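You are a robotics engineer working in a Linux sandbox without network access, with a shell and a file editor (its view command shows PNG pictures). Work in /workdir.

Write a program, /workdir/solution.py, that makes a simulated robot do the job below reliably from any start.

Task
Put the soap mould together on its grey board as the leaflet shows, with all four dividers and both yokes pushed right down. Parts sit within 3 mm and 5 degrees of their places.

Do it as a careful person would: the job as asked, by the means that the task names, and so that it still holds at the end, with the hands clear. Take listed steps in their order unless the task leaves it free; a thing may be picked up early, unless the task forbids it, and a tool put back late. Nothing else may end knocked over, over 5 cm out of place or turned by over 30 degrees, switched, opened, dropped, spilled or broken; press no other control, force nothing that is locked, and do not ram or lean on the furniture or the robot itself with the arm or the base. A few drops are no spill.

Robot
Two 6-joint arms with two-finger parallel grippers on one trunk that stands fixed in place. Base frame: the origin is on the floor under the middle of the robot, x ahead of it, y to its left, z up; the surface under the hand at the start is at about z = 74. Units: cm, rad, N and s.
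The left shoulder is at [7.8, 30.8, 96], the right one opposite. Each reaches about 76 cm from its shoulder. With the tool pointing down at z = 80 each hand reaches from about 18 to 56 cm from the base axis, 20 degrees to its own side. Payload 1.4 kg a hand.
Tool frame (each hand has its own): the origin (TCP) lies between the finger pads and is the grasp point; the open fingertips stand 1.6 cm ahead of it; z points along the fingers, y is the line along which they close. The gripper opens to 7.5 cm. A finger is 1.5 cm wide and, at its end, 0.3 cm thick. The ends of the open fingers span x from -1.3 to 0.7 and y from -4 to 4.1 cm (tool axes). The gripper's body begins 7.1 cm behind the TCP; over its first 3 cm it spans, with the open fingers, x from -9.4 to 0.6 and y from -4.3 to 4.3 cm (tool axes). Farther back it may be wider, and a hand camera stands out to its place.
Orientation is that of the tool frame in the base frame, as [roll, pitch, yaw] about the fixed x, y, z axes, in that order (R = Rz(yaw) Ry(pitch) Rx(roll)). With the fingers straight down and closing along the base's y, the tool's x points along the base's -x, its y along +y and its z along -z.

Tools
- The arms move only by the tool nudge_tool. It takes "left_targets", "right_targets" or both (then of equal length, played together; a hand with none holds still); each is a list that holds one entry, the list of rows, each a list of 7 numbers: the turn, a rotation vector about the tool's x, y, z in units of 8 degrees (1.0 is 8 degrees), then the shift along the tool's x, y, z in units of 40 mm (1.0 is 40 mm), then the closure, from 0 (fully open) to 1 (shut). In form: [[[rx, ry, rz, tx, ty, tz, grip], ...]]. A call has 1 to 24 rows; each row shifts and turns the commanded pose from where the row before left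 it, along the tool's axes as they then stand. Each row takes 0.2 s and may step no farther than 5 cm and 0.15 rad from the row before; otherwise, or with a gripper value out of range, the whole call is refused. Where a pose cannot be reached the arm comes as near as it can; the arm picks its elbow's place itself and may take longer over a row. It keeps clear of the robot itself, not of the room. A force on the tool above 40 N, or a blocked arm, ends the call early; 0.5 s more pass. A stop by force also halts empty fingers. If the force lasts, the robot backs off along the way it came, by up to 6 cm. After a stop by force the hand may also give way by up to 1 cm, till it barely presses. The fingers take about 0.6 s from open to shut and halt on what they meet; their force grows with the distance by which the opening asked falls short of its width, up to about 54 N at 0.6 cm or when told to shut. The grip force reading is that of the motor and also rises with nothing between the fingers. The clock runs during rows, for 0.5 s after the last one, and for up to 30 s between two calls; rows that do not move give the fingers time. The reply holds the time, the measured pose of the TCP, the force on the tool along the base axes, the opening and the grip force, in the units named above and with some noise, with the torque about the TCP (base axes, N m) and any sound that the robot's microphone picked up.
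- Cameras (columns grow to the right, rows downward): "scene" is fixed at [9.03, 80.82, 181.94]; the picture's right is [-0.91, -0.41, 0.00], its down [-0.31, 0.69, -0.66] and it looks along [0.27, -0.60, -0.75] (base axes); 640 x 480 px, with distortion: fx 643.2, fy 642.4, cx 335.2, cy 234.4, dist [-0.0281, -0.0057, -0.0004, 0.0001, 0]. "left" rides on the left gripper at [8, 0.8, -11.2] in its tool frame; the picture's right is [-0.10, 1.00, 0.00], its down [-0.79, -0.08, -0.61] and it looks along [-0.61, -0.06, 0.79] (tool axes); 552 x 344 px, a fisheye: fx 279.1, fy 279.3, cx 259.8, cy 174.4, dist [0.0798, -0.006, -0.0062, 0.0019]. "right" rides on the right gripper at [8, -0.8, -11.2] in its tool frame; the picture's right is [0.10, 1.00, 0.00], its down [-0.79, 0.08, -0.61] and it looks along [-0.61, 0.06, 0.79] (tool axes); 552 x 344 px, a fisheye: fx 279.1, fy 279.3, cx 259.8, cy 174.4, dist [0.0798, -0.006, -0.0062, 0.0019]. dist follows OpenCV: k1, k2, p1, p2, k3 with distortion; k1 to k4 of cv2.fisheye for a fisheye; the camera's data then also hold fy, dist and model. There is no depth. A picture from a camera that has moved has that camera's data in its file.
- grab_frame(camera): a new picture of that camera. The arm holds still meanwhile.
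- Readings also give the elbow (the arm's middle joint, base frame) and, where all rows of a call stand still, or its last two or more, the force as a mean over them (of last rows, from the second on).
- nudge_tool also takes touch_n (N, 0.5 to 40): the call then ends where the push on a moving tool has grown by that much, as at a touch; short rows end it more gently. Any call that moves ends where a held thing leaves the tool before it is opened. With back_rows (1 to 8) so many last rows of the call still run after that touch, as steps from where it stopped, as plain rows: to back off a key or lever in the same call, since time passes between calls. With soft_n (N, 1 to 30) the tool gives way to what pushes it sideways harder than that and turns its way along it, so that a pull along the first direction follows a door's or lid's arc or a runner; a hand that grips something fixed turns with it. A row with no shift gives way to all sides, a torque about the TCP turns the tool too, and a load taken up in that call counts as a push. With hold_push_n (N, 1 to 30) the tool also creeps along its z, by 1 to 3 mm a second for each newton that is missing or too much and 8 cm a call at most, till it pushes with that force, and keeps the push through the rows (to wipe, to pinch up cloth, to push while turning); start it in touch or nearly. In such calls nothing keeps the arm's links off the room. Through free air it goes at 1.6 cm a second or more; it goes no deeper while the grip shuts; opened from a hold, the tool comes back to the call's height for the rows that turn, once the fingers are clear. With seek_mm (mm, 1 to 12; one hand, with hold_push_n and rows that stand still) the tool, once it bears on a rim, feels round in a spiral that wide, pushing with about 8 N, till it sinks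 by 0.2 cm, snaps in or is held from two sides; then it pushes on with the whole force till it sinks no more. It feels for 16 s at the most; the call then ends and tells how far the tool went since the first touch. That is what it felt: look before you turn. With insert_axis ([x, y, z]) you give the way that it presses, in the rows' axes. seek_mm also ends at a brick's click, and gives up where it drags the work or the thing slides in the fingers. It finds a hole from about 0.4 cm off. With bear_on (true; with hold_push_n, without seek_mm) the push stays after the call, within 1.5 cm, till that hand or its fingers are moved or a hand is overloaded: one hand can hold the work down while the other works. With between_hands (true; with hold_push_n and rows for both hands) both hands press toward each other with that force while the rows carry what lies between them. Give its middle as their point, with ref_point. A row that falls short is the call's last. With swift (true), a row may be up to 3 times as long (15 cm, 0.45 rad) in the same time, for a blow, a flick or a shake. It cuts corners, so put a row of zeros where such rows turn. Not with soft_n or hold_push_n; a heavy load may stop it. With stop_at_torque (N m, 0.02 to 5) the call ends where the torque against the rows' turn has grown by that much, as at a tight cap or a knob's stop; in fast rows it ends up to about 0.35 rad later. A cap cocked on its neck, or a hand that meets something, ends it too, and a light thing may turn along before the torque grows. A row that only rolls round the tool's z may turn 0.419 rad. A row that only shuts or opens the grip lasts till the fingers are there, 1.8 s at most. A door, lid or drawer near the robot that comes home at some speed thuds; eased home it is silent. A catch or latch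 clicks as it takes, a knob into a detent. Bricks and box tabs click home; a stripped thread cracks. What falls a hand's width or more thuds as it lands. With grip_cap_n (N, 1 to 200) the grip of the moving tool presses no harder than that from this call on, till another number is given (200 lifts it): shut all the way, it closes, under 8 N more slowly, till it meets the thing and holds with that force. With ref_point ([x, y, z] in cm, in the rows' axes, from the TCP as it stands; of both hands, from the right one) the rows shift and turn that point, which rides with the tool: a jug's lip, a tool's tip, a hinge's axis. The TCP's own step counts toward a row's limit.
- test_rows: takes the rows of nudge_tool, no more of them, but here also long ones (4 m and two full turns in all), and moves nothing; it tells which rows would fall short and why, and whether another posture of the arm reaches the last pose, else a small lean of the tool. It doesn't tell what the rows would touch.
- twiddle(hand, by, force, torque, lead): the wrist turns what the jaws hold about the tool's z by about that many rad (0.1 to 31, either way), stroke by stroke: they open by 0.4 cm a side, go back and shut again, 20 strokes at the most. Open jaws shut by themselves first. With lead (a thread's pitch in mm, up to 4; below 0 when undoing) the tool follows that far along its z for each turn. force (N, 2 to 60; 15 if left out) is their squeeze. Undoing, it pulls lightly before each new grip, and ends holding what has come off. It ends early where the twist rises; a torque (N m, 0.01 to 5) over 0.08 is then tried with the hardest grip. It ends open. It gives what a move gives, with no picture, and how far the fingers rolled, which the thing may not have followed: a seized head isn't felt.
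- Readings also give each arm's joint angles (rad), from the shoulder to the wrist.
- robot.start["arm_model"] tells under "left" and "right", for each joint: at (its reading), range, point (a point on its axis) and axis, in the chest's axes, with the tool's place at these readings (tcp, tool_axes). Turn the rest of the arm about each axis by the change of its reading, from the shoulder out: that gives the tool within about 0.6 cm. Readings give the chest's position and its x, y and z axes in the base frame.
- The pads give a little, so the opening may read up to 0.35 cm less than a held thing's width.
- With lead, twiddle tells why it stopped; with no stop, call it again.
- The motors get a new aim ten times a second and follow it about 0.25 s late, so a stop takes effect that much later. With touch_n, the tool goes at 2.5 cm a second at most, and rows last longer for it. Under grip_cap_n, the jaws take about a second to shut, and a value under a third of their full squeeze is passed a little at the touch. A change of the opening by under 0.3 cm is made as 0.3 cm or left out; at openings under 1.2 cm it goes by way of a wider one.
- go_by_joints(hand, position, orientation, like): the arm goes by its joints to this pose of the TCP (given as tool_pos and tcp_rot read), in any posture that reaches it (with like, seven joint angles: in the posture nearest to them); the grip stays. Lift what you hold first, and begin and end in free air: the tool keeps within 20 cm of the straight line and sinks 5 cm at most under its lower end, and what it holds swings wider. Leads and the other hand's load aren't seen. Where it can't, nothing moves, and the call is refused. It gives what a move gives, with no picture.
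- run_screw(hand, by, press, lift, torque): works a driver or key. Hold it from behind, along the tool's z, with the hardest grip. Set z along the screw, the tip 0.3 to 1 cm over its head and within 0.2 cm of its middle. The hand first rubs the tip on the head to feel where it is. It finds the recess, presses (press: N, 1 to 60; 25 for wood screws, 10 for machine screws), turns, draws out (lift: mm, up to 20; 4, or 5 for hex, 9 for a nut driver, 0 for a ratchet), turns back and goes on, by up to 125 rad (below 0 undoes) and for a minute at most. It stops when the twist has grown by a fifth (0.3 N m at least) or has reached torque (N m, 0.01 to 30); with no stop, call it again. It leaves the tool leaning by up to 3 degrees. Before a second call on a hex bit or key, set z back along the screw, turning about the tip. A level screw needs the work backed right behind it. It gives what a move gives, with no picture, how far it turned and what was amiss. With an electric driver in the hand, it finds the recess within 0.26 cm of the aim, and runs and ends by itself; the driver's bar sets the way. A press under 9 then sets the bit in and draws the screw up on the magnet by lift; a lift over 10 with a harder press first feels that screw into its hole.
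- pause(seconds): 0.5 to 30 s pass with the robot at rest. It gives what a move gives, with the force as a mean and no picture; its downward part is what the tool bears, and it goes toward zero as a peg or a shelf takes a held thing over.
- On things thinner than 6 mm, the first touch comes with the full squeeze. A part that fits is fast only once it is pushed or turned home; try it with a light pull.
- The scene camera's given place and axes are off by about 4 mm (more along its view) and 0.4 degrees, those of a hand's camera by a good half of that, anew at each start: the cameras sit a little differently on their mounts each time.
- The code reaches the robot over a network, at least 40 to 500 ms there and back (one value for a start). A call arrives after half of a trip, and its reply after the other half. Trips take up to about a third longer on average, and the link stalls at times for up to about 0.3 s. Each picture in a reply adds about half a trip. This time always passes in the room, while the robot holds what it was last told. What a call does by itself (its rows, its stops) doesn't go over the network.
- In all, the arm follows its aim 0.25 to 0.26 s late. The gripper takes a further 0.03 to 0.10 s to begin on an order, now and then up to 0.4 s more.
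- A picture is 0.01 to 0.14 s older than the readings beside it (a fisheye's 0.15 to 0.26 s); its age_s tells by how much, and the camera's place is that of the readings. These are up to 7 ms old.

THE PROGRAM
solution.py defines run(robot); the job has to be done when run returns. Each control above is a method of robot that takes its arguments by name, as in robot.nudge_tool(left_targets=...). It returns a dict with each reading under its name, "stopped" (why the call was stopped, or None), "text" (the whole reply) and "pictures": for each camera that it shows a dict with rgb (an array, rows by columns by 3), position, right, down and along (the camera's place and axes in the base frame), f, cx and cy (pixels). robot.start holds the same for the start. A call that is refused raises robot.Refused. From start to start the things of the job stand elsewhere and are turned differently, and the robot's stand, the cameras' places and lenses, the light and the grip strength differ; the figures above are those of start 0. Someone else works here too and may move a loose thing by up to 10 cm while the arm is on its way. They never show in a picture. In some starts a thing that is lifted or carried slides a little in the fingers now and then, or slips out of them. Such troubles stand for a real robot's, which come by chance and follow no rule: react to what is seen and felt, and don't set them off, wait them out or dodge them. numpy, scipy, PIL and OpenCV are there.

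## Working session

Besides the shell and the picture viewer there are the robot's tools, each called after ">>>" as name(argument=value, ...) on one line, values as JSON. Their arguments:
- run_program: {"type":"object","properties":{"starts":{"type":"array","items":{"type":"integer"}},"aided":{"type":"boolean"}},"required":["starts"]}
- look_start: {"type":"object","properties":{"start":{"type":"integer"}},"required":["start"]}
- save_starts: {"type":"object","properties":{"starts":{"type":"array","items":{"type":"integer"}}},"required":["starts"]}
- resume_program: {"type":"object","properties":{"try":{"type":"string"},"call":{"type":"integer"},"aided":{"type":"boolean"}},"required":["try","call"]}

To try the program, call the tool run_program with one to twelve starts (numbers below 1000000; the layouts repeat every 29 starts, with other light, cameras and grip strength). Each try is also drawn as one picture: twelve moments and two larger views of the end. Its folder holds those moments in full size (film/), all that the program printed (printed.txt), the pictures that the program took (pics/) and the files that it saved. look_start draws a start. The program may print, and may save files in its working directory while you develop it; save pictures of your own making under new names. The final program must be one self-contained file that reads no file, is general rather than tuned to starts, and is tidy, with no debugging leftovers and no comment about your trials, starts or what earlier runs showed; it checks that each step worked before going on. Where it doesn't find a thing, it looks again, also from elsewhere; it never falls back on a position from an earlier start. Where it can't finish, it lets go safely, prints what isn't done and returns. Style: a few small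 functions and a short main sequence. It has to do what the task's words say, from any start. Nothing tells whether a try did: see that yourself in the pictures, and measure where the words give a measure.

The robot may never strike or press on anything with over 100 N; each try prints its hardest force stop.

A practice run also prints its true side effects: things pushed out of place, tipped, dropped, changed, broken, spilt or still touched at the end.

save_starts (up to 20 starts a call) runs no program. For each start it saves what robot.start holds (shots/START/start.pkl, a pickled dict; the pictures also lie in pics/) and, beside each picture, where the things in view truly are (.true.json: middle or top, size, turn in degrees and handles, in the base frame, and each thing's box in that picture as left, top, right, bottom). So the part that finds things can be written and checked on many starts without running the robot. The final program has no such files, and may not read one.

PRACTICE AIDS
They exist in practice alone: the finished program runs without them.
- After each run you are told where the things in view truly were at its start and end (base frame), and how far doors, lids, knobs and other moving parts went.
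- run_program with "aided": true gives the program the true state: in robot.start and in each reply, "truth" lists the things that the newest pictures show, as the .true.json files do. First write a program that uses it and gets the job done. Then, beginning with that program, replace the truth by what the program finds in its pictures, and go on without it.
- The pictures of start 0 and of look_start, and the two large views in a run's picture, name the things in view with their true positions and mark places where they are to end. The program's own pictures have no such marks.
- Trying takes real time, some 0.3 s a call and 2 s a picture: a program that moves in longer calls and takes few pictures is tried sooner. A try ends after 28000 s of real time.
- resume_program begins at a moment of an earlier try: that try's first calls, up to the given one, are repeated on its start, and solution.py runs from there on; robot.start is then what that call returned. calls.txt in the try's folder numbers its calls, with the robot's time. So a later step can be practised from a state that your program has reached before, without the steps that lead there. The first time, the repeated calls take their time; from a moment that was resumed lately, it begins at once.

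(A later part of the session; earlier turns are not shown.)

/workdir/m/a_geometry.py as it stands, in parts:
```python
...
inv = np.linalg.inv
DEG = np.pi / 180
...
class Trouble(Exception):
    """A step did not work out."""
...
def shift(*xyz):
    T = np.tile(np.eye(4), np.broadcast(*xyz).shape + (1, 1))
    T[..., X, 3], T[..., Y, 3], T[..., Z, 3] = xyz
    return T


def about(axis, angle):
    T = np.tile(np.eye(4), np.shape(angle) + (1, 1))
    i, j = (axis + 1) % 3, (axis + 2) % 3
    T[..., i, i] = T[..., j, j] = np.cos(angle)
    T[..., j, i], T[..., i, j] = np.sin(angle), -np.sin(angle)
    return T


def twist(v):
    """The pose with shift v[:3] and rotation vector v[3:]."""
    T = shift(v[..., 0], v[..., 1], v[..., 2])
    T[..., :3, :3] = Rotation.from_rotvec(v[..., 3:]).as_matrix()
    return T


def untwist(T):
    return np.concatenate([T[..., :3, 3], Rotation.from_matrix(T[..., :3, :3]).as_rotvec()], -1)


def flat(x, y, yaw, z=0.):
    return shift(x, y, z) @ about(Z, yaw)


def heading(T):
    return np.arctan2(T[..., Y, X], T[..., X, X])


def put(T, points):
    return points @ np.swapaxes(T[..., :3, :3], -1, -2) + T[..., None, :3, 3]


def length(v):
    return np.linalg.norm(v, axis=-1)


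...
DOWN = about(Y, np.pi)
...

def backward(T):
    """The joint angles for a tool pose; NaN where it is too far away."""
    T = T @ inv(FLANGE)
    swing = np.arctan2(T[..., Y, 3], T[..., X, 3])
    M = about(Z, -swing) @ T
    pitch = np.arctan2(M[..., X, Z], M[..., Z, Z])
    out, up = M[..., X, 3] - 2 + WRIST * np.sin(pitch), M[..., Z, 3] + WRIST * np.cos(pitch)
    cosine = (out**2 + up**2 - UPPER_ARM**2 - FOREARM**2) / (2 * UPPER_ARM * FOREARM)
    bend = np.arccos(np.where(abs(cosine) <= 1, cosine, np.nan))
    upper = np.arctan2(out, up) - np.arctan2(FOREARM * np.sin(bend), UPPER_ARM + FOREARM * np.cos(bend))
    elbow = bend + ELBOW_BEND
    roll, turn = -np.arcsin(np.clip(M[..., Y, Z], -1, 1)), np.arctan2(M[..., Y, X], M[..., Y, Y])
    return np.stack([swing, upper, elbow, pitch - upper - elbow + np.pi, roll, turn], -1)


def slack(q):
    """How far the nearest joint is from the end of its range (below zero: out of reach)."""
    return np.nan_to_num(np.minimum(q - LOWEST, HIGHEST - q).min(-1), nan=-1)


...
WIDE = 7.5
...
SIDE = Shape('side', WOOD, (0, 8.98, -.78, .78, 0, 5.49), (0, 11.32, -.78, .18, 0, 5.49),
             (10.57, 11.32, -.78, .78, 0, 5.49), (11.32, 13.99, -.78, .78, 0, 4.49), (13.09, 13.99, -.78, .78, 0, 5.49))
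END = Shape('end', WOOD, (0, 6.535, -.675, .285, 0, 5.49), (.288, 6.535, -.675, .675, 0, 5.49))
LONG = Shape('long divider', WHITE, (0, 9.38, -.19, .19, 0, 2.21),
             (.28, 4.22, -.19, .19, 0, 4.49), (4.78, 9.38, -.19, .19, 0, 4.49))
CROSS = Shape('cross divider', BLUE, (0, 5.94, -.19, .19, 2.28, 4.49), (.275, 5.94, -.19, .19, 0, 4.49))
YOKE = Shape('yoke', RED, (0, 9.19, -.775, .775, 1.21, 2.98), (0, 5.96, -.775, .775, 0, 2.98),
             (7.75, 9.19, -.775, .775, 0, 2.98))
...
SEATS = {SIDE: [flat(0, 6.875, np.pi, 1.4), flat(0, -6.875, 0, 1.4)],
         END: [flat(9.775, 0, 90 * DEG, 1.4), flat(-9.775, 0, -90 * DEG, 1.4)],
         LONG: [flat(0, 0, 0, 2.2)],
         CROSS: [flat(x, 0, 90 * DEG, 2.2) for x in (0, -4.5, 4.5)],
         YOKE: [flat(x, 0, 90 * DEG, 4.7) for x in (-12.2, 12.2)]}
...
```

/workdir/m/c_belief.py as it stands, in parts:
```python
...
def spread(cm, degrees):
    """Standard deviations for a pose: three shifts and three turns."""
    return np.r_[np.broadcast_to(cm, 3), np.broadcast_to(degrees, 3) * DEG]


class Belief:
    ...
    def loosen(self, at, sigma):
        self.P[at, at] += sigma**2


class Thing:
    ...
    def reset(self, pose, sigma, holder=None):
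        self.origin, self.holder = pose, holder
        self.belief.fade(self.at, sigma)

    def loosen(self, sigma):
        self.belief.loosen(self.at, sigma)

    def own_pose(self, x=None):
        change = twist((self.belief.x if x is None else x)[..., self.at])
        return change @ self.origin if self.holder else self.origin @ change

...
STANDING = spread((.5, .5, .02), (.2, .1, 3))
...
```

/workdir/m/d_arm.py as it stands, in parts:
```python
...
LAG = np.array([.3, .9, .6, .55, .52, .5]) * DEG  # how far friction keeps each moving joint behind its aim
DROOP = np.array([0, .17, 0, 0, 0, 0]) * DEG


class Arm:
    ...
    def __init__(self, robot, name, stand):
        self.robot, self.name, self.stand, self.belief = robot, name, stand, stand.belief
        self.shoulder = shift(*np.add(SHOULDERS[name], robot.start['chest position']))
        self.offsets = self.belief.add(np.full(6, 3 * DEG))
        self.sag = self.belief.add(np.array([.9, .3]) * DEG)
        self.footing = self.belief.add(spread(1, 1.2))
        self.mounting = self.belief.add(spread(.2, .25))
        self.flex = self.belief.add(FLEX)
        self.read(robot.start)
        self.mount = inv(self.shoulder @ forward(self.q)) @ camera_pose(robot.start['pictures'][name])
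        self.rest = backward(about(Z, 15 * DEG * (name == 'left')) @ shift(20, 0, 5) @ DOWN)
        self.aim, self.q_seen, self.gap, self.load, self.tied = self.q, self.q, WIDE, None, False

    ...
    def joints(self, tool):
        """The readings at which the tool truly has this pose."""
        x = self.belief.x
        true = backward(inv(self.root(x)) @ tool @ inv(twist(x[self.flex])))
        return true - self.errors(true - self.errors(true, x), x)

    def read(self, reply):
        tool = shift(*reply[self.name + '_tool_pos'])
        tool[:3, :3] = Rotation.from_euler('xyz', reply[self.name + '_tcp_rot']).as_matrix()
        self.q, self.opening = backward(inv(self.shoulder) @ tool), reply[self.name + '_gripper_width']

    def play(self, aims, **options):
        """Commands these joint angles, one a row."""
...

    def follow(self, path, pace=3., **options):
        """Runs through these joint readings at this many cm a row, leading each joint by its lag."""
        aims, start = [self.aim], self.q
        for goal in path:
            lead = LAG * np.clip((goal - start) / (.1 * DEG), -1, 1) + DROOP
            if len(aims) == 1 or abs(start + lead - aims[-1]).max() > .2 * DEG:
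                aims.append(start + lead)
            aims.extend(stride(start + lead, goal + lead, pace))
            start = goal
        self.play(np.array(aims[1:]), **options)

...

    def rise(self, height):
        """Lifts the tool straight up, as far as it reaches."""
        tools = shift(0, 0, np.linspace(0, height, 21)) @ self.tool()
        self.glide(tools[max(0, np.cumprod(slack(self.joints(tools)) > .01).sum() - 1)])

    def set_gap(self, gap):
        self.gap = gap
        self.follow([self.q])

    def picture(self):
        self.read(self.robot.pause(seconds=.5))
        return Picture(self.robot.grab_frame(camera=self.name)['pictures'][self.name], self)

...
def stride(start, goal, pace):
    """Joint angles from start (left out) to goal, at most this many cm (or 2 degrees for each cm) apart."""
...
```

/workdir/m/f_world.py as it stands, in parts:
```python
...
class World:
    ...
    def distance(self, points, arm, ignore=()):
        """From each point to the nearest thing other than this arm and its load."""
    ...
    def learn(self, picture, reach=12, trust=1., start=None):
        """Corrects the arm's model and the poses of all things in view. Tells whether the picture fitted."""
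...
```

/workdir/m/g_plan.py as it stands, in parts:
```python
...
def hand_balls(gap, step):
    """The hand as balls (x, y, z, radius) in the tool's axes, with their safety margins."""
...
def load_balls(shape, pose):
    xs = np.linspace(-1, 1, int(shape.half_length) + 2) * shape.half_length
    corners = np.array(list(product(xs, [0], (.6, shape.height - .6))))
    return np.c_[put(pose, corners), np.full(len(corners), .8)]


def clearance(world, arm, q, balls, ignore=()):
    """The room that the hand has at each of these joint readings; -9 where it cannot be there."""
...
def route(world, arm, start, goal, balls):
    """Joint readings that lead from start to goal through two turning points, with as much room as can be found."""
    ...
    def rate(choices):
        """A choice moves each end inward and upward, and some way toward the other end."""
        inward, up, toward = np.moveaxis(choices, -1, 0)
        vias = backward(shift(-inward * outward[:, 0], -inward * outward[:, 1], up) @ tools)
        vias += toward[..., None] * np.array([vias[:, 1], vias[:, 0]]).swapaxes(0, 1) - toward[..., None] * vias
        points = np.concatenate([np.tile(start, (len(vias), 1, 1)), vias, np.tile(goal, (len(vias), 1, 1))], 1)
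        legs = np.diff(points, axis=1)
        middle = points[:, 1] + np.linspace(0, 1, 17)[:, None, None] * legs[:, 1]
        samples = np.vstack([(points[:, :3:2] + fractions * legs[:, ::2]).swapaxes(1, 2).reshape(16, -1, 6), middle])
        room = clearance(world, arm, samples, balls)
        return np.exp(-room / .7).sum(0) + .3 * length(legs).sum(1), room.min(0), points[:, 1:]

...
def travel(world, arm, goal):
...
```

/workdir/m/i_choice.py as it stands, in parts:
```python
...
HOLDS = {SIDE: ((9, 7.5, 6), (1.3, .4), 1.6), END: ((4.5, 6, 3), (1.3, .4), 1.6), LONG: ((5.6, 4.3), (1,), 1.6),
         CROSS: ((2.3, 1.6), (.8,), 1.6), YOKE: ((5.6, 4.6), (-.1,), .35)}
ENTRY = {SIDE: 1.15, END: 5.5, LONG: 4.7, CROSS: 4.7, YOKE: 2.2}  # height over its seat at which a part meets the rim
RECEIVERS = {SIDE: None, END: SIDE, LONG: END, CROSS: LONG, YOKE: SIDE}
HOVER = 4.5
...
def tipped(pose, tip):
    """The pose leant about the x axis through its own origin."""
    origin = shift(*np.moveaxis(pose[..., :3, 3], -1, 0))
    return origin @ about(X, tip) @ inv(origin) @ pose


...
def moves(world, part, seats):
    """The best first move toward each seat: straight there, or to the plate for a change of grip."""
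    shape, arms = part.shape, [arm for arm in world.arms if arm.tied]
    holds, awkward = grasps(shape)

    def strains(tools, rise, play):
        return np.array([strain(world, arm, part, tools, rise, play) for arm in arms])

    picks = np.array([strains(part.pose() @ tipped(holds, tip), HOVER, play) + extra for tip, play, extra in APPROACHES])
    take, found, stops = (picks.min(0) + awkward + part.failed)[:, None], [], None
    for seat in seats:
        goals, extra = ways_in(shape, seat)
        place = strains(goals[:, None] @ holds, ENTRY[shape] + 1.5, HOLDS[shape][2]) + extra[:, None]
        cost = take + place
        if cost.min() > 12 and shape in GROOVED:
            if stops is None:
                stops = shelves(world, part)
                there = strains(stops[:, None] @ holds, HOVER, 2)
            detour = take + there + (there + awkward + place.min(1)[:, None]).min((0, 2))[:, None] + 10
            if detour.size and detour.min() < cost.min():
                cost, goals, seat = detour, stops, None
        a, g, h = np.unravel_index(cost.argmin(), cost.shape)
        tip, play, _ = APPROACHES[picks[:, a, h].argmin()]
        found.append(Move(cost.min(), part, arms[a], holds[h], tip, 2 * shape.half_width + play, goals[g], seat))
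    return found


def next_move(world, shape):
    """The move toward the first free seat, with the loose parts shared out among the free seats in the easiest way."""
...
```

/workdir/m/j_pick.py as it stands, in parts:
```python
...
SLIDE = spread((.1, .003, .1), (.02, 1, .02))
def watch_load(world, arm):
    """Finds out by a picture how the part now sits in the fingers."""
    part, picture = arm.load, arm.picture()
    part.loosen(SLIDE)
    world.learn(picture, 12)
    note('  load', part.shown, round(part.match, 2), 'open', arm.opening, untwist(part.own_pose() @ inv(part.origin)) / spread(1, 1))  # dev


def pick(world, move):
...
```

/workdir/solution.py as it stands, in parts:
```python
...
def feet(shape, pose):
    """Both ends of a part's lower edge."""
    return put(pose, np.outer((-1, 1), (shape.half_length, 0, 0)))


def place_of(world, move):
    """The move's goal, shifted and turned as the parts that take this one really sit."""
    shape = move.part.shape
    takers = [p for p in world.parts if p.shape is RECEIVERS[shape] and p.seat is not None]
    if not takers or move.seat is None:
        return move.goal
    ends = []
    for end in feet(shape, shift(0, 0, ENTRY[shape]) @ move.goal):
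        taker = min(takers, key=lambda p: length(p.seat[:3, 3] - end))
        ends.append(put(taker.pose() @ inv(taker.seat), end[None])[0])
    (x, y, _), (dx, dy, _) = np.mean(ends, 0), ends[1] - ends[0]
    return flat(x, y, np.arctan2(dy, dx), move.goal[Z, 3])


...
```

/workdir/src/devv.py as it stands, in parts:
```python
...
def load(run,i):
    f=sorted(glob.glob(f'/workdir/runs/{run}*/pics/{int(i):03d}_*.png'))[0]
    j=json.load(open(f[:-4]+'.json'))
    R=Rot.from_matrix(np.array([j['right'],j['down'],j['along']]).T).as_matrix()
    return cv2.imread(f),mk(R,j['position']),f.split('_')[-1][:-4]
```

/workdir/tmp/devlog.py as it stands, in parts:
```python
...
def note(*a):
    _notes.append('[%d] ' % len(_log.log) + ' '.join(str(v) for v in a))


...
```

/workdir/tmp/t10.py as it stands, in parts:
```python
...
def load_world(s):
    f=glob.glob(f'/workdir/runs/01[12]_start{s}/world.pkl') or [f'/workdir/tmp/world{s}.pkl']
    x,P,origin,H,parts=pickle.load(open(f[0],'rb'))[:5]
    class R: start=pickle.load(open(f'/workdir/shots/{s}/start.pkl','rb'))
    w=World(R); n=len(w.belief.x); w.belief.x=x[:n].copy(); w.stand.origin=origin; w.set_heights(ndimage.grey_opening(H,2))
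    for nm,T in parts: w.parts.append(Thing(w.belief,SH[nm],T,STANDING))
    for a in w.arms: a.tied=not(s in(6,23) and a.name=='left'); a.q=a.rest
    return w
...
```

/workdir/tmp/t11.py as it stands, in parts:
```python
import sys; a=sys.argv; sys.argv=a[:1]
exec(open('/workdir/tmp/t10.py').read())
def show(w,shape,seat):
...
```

```bash
cd /workdir && python3 - <<'E'
def sub(f,a,b,n=1):
    s=open(f).read(); assert a in s,(f,a); open(f,'w').write(s.replace(a,b,n))
s=open('m/d_arm.py').read()
a=s.index("    def follow("); b=s.index("    def rise(")
s=s[:a]+'''    def follow(self, path, pace=3., free=True, **options):
        """Runs through these joint readings at this many cm a row, leading each joint by its lag.
        What the joints then miss in free air is taken partly as an error of the command."""
        aims, start = [self.aim], self.q
        for goal in path:
            way = np.clip((goal - start) / (.1 * DEG), -1, 1)
            self.lead = LAG * way + .5 * self.lead * (1 - abs(way))
            if abs(start + self.lead - aims[-1]).max() > .3 * DEG:
                aims.append(start + self.lead)
            aims.extend(stride(start + self.lead, goal + self.lead, pace))
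            start = goal
        self.play(np.array(aims[1:]), **options)
        self.aim = self.aim + .4 * free * np.clip(self.q - start, -DEG, DEG)

    def glide(self, *tools, pace=1., **options):
        """Moves the tool through these poses along straight lines."""
        poses = [self.tool()]
        for tool in tools:
            step = untwist(inv(poses[-1]) @ tool)
            poses.extend(poses[-1] @ twist(np.linspace(0, 1, int(length(step[:3]) / 1.2) + 2)[1:, None] * step))
        path = self.joints(np.array(poses[1:]))
        if slack(path).min() < -.03:
            raise Trouble(f'the {self.name} arm does not reach')
        self.follow(path, pace, **options)

'''+s[b:]
s=s.replace("DROOP = np.array([0, .17, 0, 0, 0, 0]) * DEG\n","")
s=s.replace("self.follow([self.q])","self.follow([self.q], free=False)")
s=s.replace("self.aim, self.q_seen, self.gap, self.load, self.tied = self.q, self.q, WIDE, None, False","self.aim, self.lead, self.q_seen = self.q, 0, self.q\n        self.gap, self.load, self.tied = WIDE, None, False")
s=s.replace("backward(inv(self.shoulder) @ tool), reply","backward(inv(self.shoulder) @ tool, 2), reply")
open('m/d_arm.py','w').write(s)
sub('m/a_geometry.py','def backward(T):','def backward(T, stretch=1):')
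sub('m/a_geometry.py','np.where(abs(cosine) <= 1, cosine, np.nan)','np.where(abs(cosine) <= stretch, np.clip(cosine, -1, 1), np.nan)')
sub('m/i_choice.py',"""ENTRY = {SIDE: 1.15, END: 5.5, LONG: 4.7, CROSS: 4.7, YOKE: 2.2}  # height over its seat at which a part meets the rim
""","""# The heights over its seat at which a part can catch on its way down, and which parts take it.
LEDGES = {SIDE: [1.15], END: [5.5], LONG: [4.7], CROSS: [4.7, 2.25], YOKE: [2.2, 1.2]}
""")
sub('m/i_choice.py',"ENTRY[shape]","LEDGES[shape][0]")
E
cat > m/k_insert.py <<'E'
# ---------------------------------------------------------------- putting in

SEATED = spread((.06, .06, .03), (.8, .2, .3))
SEARCH = [(0, 0), (0, 0), (0, 0), (0, .05), (0, -.05), (.08, 0), (-.08, 0), (0, .1), (0, -.1), (0, 0), (.15, 0), (-.15, 0)]


def feet(shape, pose):
    """Both ends of a part's lower edge."""
    return put(pose, np.outer((-1, 1), (shape.half_length, 0, 0)))


def level(pose):
    return flat(*pose[:2, 3], heading(pose), pose[Z, 3])


def misfit(part, goal):
    """How far each end of the part's lower edge is from the goal: along, across and up."""
    return feet(part.shape, inv(level(goal)) @ part.pose()) - feet(part.shape, np.eye(4))


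def place_of(world, move):
    """The move's goal, shifted and turned as the parts that take this one really sit."""
    shape = move.part.shape
    takers = [p for p in world.parts if p.shape is RECEIVERS[shape] and p.seat is not None]
    if not takers:
        return move.goal
    ends = []
    for end in feet(shape, shift(0, 0, LEDGES[shape][0]) @ move.goal):
        taker = min(takers, key=lambda p: length(p.seat[:3, 3] - end))
        ends.append(put(taker.pose() @ inv(taker.seat), end[None])[0])
    (x, y, _), (dx, dy, _) = np.mean(ends, 0), ends[1] - ends[0]
    return flat(x, y, np.arctan2(dy, dx), move.goal[Z, 3])


def carry(arm, goal, *heights, **options):
    """Takes the load to these heights over the goal, one after the other."""
    arm.glide(*[shift(0, 0, height) @ goal @ inv(arm.load.own_pose()) for height in heights], pace=.3, **options)


def lined_up(part, goal, height):
    along, across, up = misfit(part, goal).T
    return abs(along.mean()) < .07 and abs(across).max() < .045 and abs(up - height).max() < .25


def line_up(world, move, offset, height):
    """Brings the load over its place. Friction lets the joints land a little differently each time, so it comes
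    down anew till the readings, and then a picture, show it in line."""
    for _ in range(4):
        goal = place_of(world, move) @ offset
        for _ in range(5):
            carry(move.arm, goal, height + .5, height)
            note('    miss', misfit(move.part, goal).T.ravel()[1:] * 10)  # dev
            if lined_up(move.part, goal, height):
                break
        watch_load(world, move.arm)
        goal = place_of(world, move) @ offset
        note('    SEEN', misfit(move.part, goal).T.ravel()[1:] * 10)  # dev
        if lined_up(move.part, goal, height):
            break
    return goal


def pass_ledge(world, move, ledge):
    for along, across in SEARCH:
        goal = line_up(world, move, shift(along, across, 0), ledge + .35)
        carry(move.arm, goal, ledge - .7, free=False)
        note('  dip', ledge, misfit(move.part, goal).T.ravel()[1:] * 10)  # dev
        watch_load(world, move.arm)
        note('  DIP', ledge, misfit(move.part, place_of(world, move)).T.ravel()[1:] * 10, along, across)  # dev
        if misfit(move.part, goal)[:, Z].max() < ledge - .42:
            return
        move.arm.rise(.6)
    raise Trouble(f'the {move.part.shape.name} does not go in')


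def let_go(world, arm, play, seat):
    part = arm.load
    pose = part.pose()
    arm.set_gap(2 * part.shape.half_width + play)
    if seat is not None and pose[:2, X] @ seat[:2, X] < 0:
        pose = pose @ about(Z, np.pi)
    part.reset(level(pose), 2 * SEATED)
    arm.load, part.seat = None, seat
    arm.rise(HOVER)
    world.learn(arm.picture(), 6)
    for p in world.parts:  # dev
        if p.seat is not None: note('  LEFT', p.shape.name, p.shown, round(p.match, 2), untwist(inv(p.seat) @ p.pose()) / spread(.1, 1))  # dev


def insert(world, move):
    part, arm, ledges = move.part, move.arm, LEDGES[move.part.shape]
    travel(world, arm, arm.joints(shift(0, 0, ledges[0] + 1.5) @ move.goal @ inv(part.own_pose())))
    watch_load(world, arm)
    for ledge in ledges:
        pass_ledge(world, move, ledge)
    goal = place_of(world, move)
    if ledges[-1] > 2:
        carry(arm, goal, 1.2, free=False)
        note('  half', misfit(part, goal).T.ravel()[1:] * 10)  # dev
    carry(arm, goal, -.4, free=False)
    note('  down', misfit(part, goal).T.ravel()[1:] * 10)  # dev
    watch_load(world, arm)
    note('  DOWN', misfit(part, goal).T.ravel()[1:] * 10)  # dev
    let_go(world, arm, HOLDS[part.shape][2], move.seat)


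def shelve(world, move):
    part, arm = move.part, move.arm
    travel(world, arm, arm.joints(shift(0, 0, 2) @ move.goal @ inv(part.own_pose())))
    watch_load(world, arm)
    carry(arm, move.goal, -.2, free=False)
    let_go(world, arm, 2, None)


E
python3 - <<'E'
def sub(f,a,b,n=1):
    s=open(f).read(); assert a in s,(f,a); open(f,'w').write(s.replace(a,b,n))
sub('/workdir/m/j_pick.py',"""    part.loosen(SLIDE)
""","""    part.loosen(SLIDE)
    for other in world.parts:
        if other.seat is not None:
            other.loosen(SEATED / 3)
""")
E
cat > tmp/t14.py <<'E'
import sys; sys.argv=sys.argv[:1]
exec(open('/workdir/tmp/t10.py').read())
for s in 11,14:
    w=load_world(s); m=next_move(w,SIDE); a=m.arm; p=m.part
    q0=a.joints(shift(0,0,6.3)@p.pose()@m.grasp); q1=a.joints(shift(0,0,2.65)@m.goal@m.grasp)
    p.reset(inv(m.grasp),STANDING,a); a.load=p; a.q=q0
    balls=np.vstack([hand_balls(0,1.5),load_balls(p.shape,p.own_pose())])
    path,room=route(w,a,q0,q1,balls); print(room,clearance(w,a,np.array([q0,q1]),balls)); print(np.vstack([q0,path])/DEG)
    pts=np.vstack([np.linspace(u,v,6) for u,v in zip([q0,*path],path)])
    for q in pts: T=a.tool(q)@p.own_pose(); c=put(a.tool(q),balls[:,:3]); d=w.distance(c,a)-balls[:,3]; print(T[:3,3].round(),round(heading(T)/DEG),d.min().round(1),c[d.argmin()].round())
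E
python3 tmp/t14.py
```

```text
-0.9325941178910923 [1.9 1.3]
[[ 64.84  67.85  26.78  77.83 -12.33 -70.94]
 [ 55.39  58.42  45.94  66.79  -4.32 -31.62]
 [ 42.8   45.85  71.5   52.05   6.36  20.81]
 [ 33.35  36.41  90.66  41.    14.37  60.14]]
[-18.  -1.   6.] 79 1.9 [-21. -17.  20.]
[-17.  -0.   6.] 85 2.7 [-16.  14.   6.]
[-16.   1.   6.] 91 1.7 [-17.  15.   6.]
[-16.   2.   6.] 97 0.8 [-17.  15.   5.]
[-15.   2.   6.] 103 0.1 [-18.  16.   5.]
[-14.   3.   6.] 109 -0.4 [-18.  16.   4.]
[-14.   3.   6.] 109 -0.4 [-18.  16.   4.]
[-12.   4.   5.] 117 -0.9 [-18.  16.   4.]
[-11.   5.   5.] 125 -0.5 [-19.  16.   4.]
[-9.  5.  5.] 133 0.2 [-19.  15.   4.]
[-8.  6.  5.] 142 1.1 [-18.  15.   3.]
[-6.  6.  5.] 150 1.5 [-9.  8.  5.]
[-6.  6.  5.] 150 1.5 [-9.  8.  5.]
[-5.  7.  5.] 156 1.2 [-10.   9.   5.]
[-4.  7.  4.] 162 1.2 [-9.  9.  5.]
[-2.  7.  4.] 168 1.0 [-14.   9.   4.]
[-1.  7.  4.] 174 1.1 [-15.   8.   4.]
[-0.  7.  4.] -180 1.3 [14.  7.  5.]
-2.7063960680594548 [3.39 1.3 ]
[[ -3.56   8.76 124.96  31.42   0.4   -1.05]
 [-14.75  25.05 100.07  40.94  -1.88 -15.  ]
 [-29.67  46.76  66.9   53.64  -4.91 -33.6 ]
 [-40.86  63.05  42.02  63.16  -7.18 -47.55]]
[-35.   0.   6.] -96 3.4 [-34.   8.   7.]
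[-34.   2.   7.] -101 3.1 [-37.   5.  20.]
[-32.   3.   7.] -106 3.5 [-35.   6.  21.]
[-30.   5.   7.] -111 0.9 [-25.  18.   8.]
[-28.   6.   7.] -116 -1.6 [-22.  19.   8.]
[-26.   7.   8.] -121 -2.4 [-19.  19.   8.]
[-26.   7.   8.] -121 -2.4 [-19.  19.   8.]
[-23.   8.   8.] -128 -2.7 [-15.  19.   8.]
[-20.   9.   7.] -135 -2.6 [-10.  19.   8.]
[-17.  10.   7.] -141 -1.9 [-6. 19.  8.]
[-14.  10.   7.] -148 -1.0 [-2. 18.  7.]
[-11.  10.   6.] -155 0.7 [ 2. 16.  7.]
[-11.  10.   6.] -155 0.7 [ 2. 16.  7.]
[-9. 10.  6.] -160 0.5 [-18.   6.   7.]
[-6.  9.  6.] -165 0.0 [-18.   6.   6.]
[-4.  9.  5.] -170 -0.5 [-18.   6.   6.]
[-2.  8.  5.] -175 1.1 [-16.   7.   5.]
[-0.  7.  4.] -180 1.3 [14.  7.  5.]
```

```bash
cd /workdir && python3 - <<'E'
def sub(f,a,b,n=1):
    s=open(f).read(); assert a in s,(f,a); open(f,'w').write(s.replace(a,b,n))
sub('/workdir/m/g_plan.py',".3 * length(legs).sum(1), room",".3 * np.nansum(length(legs), 1), room")
E
cat > tmp/t14.py <<'E'
import sys; A=sys.argv[1:]; sys.argv=sys.argv[:1]
exec(open('/workdir/tmp/t10.py').read())
for s in map(int,A):
    w=load_world(s); o=[]; t=time.time()
    for shape in SEATS:
      while any(p.shape is shape and p.seat is None for p in w.parts):
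        m=next_move(w,shape); a=m.arm; p=m.part; g=p.pose()@tipped(m.grasp,m.tip)
        qs=a.joints(shift(0,0,np.linspace(HOVER,7,6))@g); q0=qs[slack(qs)>.01][-1]; q1=a.joints(shift(0,0,LEDGES[shape][0]+1.5)@m.goal@m.grasp)
        r0=route(w,a,a.q,qs[0],hand_balls(m.gap,1.5))[1]
        p.reset(inv(m.grasp),STANDING,a); a.load=p
        balls=np.vstack([hand_balls(0,1.5),load_balls(p.shape,p.own_pose())])
        path,room=route(w,a,q0,q1,balls); o.append('%s%s %.1f %.1f'%(shape.name[0],a.name[0].upper(),r0,room))
        p.reset(m.goal if m.seat is None else m.seat,STANDING); p.seat=m.seat; a.load=None; a.q=a.joints(shift(0,0,HOVER)@m.goal@m.grasp)
    print(s,'|'.join(o),round(time.time()-t))
E
(python3 tmp/t14.py $(seq 0 14) > tmp/o1.txt & python3 tmp/t14.py $(seq 15 28) > tmp/o2.txt; wait; cat tmp/o1.txt tmp/o2.txt)
```

```text
0 sL 2.0 1.3|sR 1.6 0.7|eR 1.9 1.3|eR 1.0 1.3|lR 2.2 1.3|cR 2.3 1.3|cR 2.3 1.3|cR 2.3 1.3|yL 2.6 1.3|yR 2.7 1.3 7
1 sL 2.0 1.3|sR 1.9 1.3|eR 1.3 1.3|eR 1.9 1.3|lR 2.2 1.3|cR 2.4 1.3|cR 2.3 1.3|cR 2.4 1.3|yL 3.1 1.3|yR 3.0 1.3 7
2 sL 1.9 1.3|sL 2.0 1.3|eR 2.0 1.3|eR 1.9 1.3|lR 2.2 1.3|cR 2.4 1.3|cR 2.3 1.3|cR 2.4 1.3|yL 2.9 1.3|yR 2.7 1.3 11
3 sL 1.7 1.3|sL 2.0 1.3|eR 1.7 1.3|eR 2.0 1.3|lR 2.2 1.3|cR 2.4 1.3|cR 2.3 1.3|cR 2.3 1.3|yL 1.0 1.3|yR 2.8 1.3 10
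4 sL 2.0 1.3|sL 2.0 1.3|eR 0.6 1.3|eR 1.9 1.3|lR 2.2 1.3|cR 2.3 1.3|cR 2.3 1.3|cR 2.4 1.3|yL 3.1 1.3|yR 3.0 1.3 6
5 sL 2.0 1.3|sL 2.0 0.4|eR 2.0 1.3|eR 1.9 1.3|lR 2.2 1.3|cR 2.3 1.3|cR 2.3 1.3|cR 2.3 1.3|yL 3.0 1.3|yR 3.2 1.3 6
6 sR 1.7 1.3|sR 2.0 1.3|eR 1.3 1.3|eR -0.0 -0.7|lR 2.2 1.3|cR 2.4 1.3|cR 2.2 1.3|cR 1.8 1.3|yR 1.9 1.3|yR 3.2 1.3 11
7 sL 2.0 1.3|sR 1.6 1.3|eR 1.3 1.3|eR 1.9 1.3|lR 2.2 1.3|cR 2.4 1.3|cR 2.3 1.3|cR 2.4 1.3|yL 2.9 1.3|yR 3.2 1.3 10
8 sL 2.0 1.3|sL 2.0 1.3|eR 2.0 1.3|eR 1.9 1.3|lR 2.2 1.3|cR 2.4 1.3|cR 2.3 1.3|cR 2.4 1.3|yL 3.2 1.3|yR 3.0 1.3 7
9 sL 1.8 1.3|sL -9.0 1.3|eR 1.2 1.3|eR 0.3 1.3|lR 2.2 1.3|cR 2.4 1.3|cR 2.3 1.3|cR 2.3 1.3|yL 3.1 1.3|yR 3.0 1.3 8
10 sL 1.8 1.3|sL 2.0 1.3|eR 1.0 1.3|eR 1.9 1.3|lR 2.2 1.3|cR 2.4 1.3|cR 2.3 1.3|cR 2.4 1.3|yL 2.8 1.3|yR 3.0 1.3 9
11 sR 1.6 1.3|sL 2.0 1.3|eR 1.5 1.3|eR 1.9 1.3|lR 2.2 1.3|cR 2.3 1.3|cR 2.4 1.3|cR 2.3 1.3|yL 2.9 1.3|yR 0.7 1.3 8
12 sL 1.9 1.3|sL 2.0 1.3|eR 0.5 1.3|eR 1.9 1.3|lR 2.2 1.3|cR 2.3 1.3|cR 2.3 1.3|cR 2.4 1.3|yL 2.7 1.3|yR 3.0 1.3 10
13 sL 1.7 1.3|sL 2.0 1.3|eR 2.0 1.3|eR 1.9 1.3|lR 2.2 1.3|cR 2.4 1.3|cR 2.3 1.3|cR 2.3 1.3|yL 3.1 1.3|yR 3.0 1.3 9
14 sL 2.0 1.3|sL 2.0 1.3|eR 1.1 1.3|eR 2.0 1.3|lR 2.2 1.3|cR 2.4 1.3|cR 2.3 1.3|cR 2.3 1.3|yL 2.8 1.3|yR 3.0 1.3 8
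15 sR 1.4 1.3|sL 2.0 1.3|eR 2.0 1.3|eR 1.9 1.3|lR 2.2 1.3|cR 2.4 1.3|cR 2.3 1.3|cR 2.3 1.3|yL 3.2 1.3|yR 3.2 1.3 6
16 sL 2.0 1.3|sL 2.0 1.3|eR 2.0 1.3|eR 0.8 1.3|lR 2.2 1.3|cR 2.3 1.3|cR 2.3 1.3|cR 2.3 1.3|yL 3.1 1.3|yR 3.0 1.3 7
17 sL 1.9 1.3|sL 2.0 1.3|eR 2.0 1.3|eR 1.0 2.8|eL 2.0 1.3|lR 2.2 1.3|cR 2.4 1.3|cR 2.3 1.3|cR 2.4 1.3|yL 2.6 1.3|yR 3.0 1.3 14
18 sL 1.9 1.3|sL 2.0 1.3|eR 2.0 1.3|eR 0.7 1.3|lR 2.2 1.3|cR 2.3 1.3|cR 2.4 1.3|cR 2.4 1.3|yL 3.2 1.3|yR 3.0 1.3 9
19 sR 1.9 1.3|sL 2.0 1.3|eR -9.0 1.3|eR 1.9 1.3|lR 2.2 1.3|cR 2.3 1.3|cR 2.3 1.3|cR 2.3 1.3|yL 3.0 1.3|yR 3.1 1.3 7
20 sL 1.9 1.3|sL 2.0 1.3|eR 1.4 1.3|eR 1.9 1.3|lR 2.2 1.3|cR 2.3 1.3|cR 2.3 1.3|cR 2.4 1.3|yL 3.2 1.3|yR 3.2 1.3 11
21 sL 1.9 1.3|sL 2.0 1.3|eR 2.0 1.3|eR 1.9 1.3|lR 2.2 1.3|cR 2.4 1.3|cR 2.3 1.3|cR 2.3 1.3|yL 3.1 1.3|yR 3.2 1.3 7
22 sL 1.9 1.3|sL 2.0 1.3|eR 1.1 1.3|eR 2.0 1.3|lR 2.2 1.3|cR 2.3 1.3|cR 2.4 1.3|cR 2.4 1.3|yL 3.2 1.3|yR 3.2 1.3 11
23 sR 2.0 1.3|sR 2.0 1.3|eR 0.6 1.3|eR 1.5 1.3|lR 2.2 1.3|cR 2.3 1.3|cR 2.4 1.3|cR 2.3 1.3|yR 3.1 1.3|yR 1.7 1.3 9
24 sL 2.0 1.3|sL 2.0 1.3|eR 0.8 1.3|eR 1.9 1.3|lR 2.2 1.3|cR 2.4 1.3|cR 2.3 1.3|cR 2.3 1.3|yL 0.5 1.3|yR 3.0 1.3 7
25 sL 1.7 1.3|sL 2.0 1.3|eR 2.0 1.3|eR 1.5 1.3|lR 2.2 1.3|cR 2.4 1.3|cR 2.3 1.3|cR 2.3 1.3|yL 3.1 1.3|yR 2.3 1.3 8
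26 sL 1.7 1.3|sR 1.5 1.3|eR 2.0 1.3|eR 1.3 1.3|lR 2.2 1.3|cR 2.3 1.3|cR 2.3 1.3|cR 2.4 1.3|yL 3.2 1.3|yR 0.7 1.3 10
27 sR 1.2 1.3|sR 1.6 1.3|eR 2.0 1.3|eR 1.9 1.3|lR 2.2 1.3|cR 2.4 1.3|cR 2.3 1.3|cR 2.3 1.3|yL 3.2 1.3|yR 3.0 1.3 7
28 sL 1.6 1.3|sL 2.0 1.3|eR 2.0 1.3|eR 0.3 1.3|lR 2.2 1.3|cR 2.4 1.3|cR 2.3 1.3|cR 2.4 1.3|yL 3.0 1.3|yR 3.0 1.3 10
```

```bash
cd /workdir; ls; ls m tmp runs | head -120; wc -l m/*.py; cat build.sh; cat tmp/x3.py; cat tmp/devlog.py
```

```text
__pycache__
build.sh
m
pics
runs
shots
solution.py
src
start0
tmp
m:
a_geometry.py
b_vision.py
c_belief.py
d_arm.py
e_search.py
f_world.py
g_plan.py
h_survey.py
i_choice.py
j_pick.py
k_insert.py

runs:
002_start1
004_start1
005_start11
006_start11
007_start11
008_start11
009_start11
010_start0
010_start11
010_start13
010_start15
010_start18
010_start2
010_start23
010_start24
010_start25
010_start26
010_start28
010_start6
011_start1
011_start10
011_start12
011_start3
011_start4
011_start5
011_start7
011_start8
011_start9
012_start14
012_start16
012_start17
012_start19
012_start20
012_start21
012_start22
012_start27
013_start11
013_start14
013_start8
014_start11
014_start14
015_start11
015_start14

tmp:
a.png
b.png
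ba.pkl
devlog.py
dry.py
fake.py
lib.py
log.pkl
mont.py
o1.txt
o2.txt
t1.py
t10.py
t11.py
t12.py
t13.py
t14.py
t2.py
t3.py
t4.py
t5.py
t6.py
t7.py
t8.py
t9.py
truth.pkl
world0.pkl
world11.pkl
world13.pkl
world15.pkl
world18.pkl
world2.pkl
world23.pkl
world24.pkl
world25.pkl
world26.pkl
world28.pkl
world6.pkl
x1.py
x2.py
x3.py
x4.py
  174 m/a_geometry.py
  128 m/b_vision.py
   96 m/c_belief.py
  120 m/d_arm.py
  144 m/e_search.py
   82 m/f_world.py
   99 m/g_plan.py
   85 m/h_survey.py
   94 m/i_choice.py
   42 m/j_pick.py
  114 m/k_insert.py
 1178 total
#!/bin/bash
# build.sh MAIN [final]
cd /workdir
cat m/[a-y]_*.py $1 > solution.py
[ -z "$2" ] && cat tmp/devlog.py >> solution.py
python3 -m py_compile solution.py && wc -l solution.py
def run(robot):
    world = World(robot)
    take_stock(world)
    for shape in SEATS:
        while any(p.shape is shape and p.seat is None for p in world.parts):
            move = next_move(world, shape)
            note(describe(move))  # dev
            pick(world, move)
            (shelve if move.seat is None else insert)(world, move)
    park(world, *world.arms)


_notes = []


def note(*a):
    _notes.append('[%d] ' % len(_log.log) + ' '.join(str(v) for v in a))


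def describe(m):
    g=m.grasp; lean=np.arcsin(abs(g[X,Z]))*np.sign(g[X,Z]*-g[X,X])/DEG; sh=m.part.shape
    return 'MOVE %s %s%.1f/%d%s%s%s%s c%.0f%s'%(sh.name,m.arm.name[0].upper(),sh.half_length-abs(g[X,3]),round(lean),' t%d'%round(m.tip/DEG) if m.tip else '',' shallow'*int(abs(sh.height-g[Z,3]-HOLDS[sh][1][0])>.1),' tight'*int(m.gap-2*sh.half_width-abs(m.tip/DEG)/25<1.5),' in%d'%round(-m.goal[Y,Z]/DEG) if m.goal[Y,Z] else '',m.cost,'*' if m.seat is None else '')


class _Log:
    def __init__(s, robot):
        s.robot, s.start, s.log, s.Refused = robot, robot.start, [], robot.Refused
    def __getattr__(s, name):
        def call(**k):
            r = getattr(s.robot, name)(**k)
            s.log.append((name, k, {a: ({c: {d: e for d, e in p.items() if d != 'rgb'} for c, p in b.items()} if a == 'pictures' else b) for a, b in r.items()}))
            if r.get('stopped') or 'out of reach' in r['text']: note('STOPPED', r.get('stopped'), r['text'][:300].replace('\n', ' '))
            return r
        return call


_run, _learn, _states = run, World.learn, []


def _learn2(w, picture, *a, **k):
    before = w.belief.x.copy()
    r = _learn(w, picture, *a, **k)
    if len(w.parts) and w.heights.min() == 0:
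        _states.append(dict(call=len(_log.log), arm=picture.arm.name, ok=r, x0=before, x=w.belief.x.copy(), sd=np.sqrt(np.diag(w.belief.P)), eye=picture.pose,
                            things=[(t.shape.name, t.pose(), t.shown, t.match, bool(t.holder), t.seat) for t in w.board + w.parts]))
    return r


World.learn = _learn2


def run(robot):
    import pickle, traceback, time
    global _log
    np.set_printoptions(precision=2, suppress=True, linewidth=170)
    _log = _Log(robot); t = time.process_time()
    try:
        _run(_log)
    except Exception:
        note(traceback.format_exc()); print(traceback.format_exc()[-200:])
    print('calls', len(_log.log), 'pictures', sum(c[0] == 'grab_frame' for c in _log.log), 'cpu', round(time.process_time() - t))
    pickle.dump((robot.start, _log.log), open('log.pkl', 'wb'))
    pickle.dump(_states, open('states.pkl', 'wb'))
    open('notes.txt', 'w').write('\n'.join(_notes) + '\n')
```

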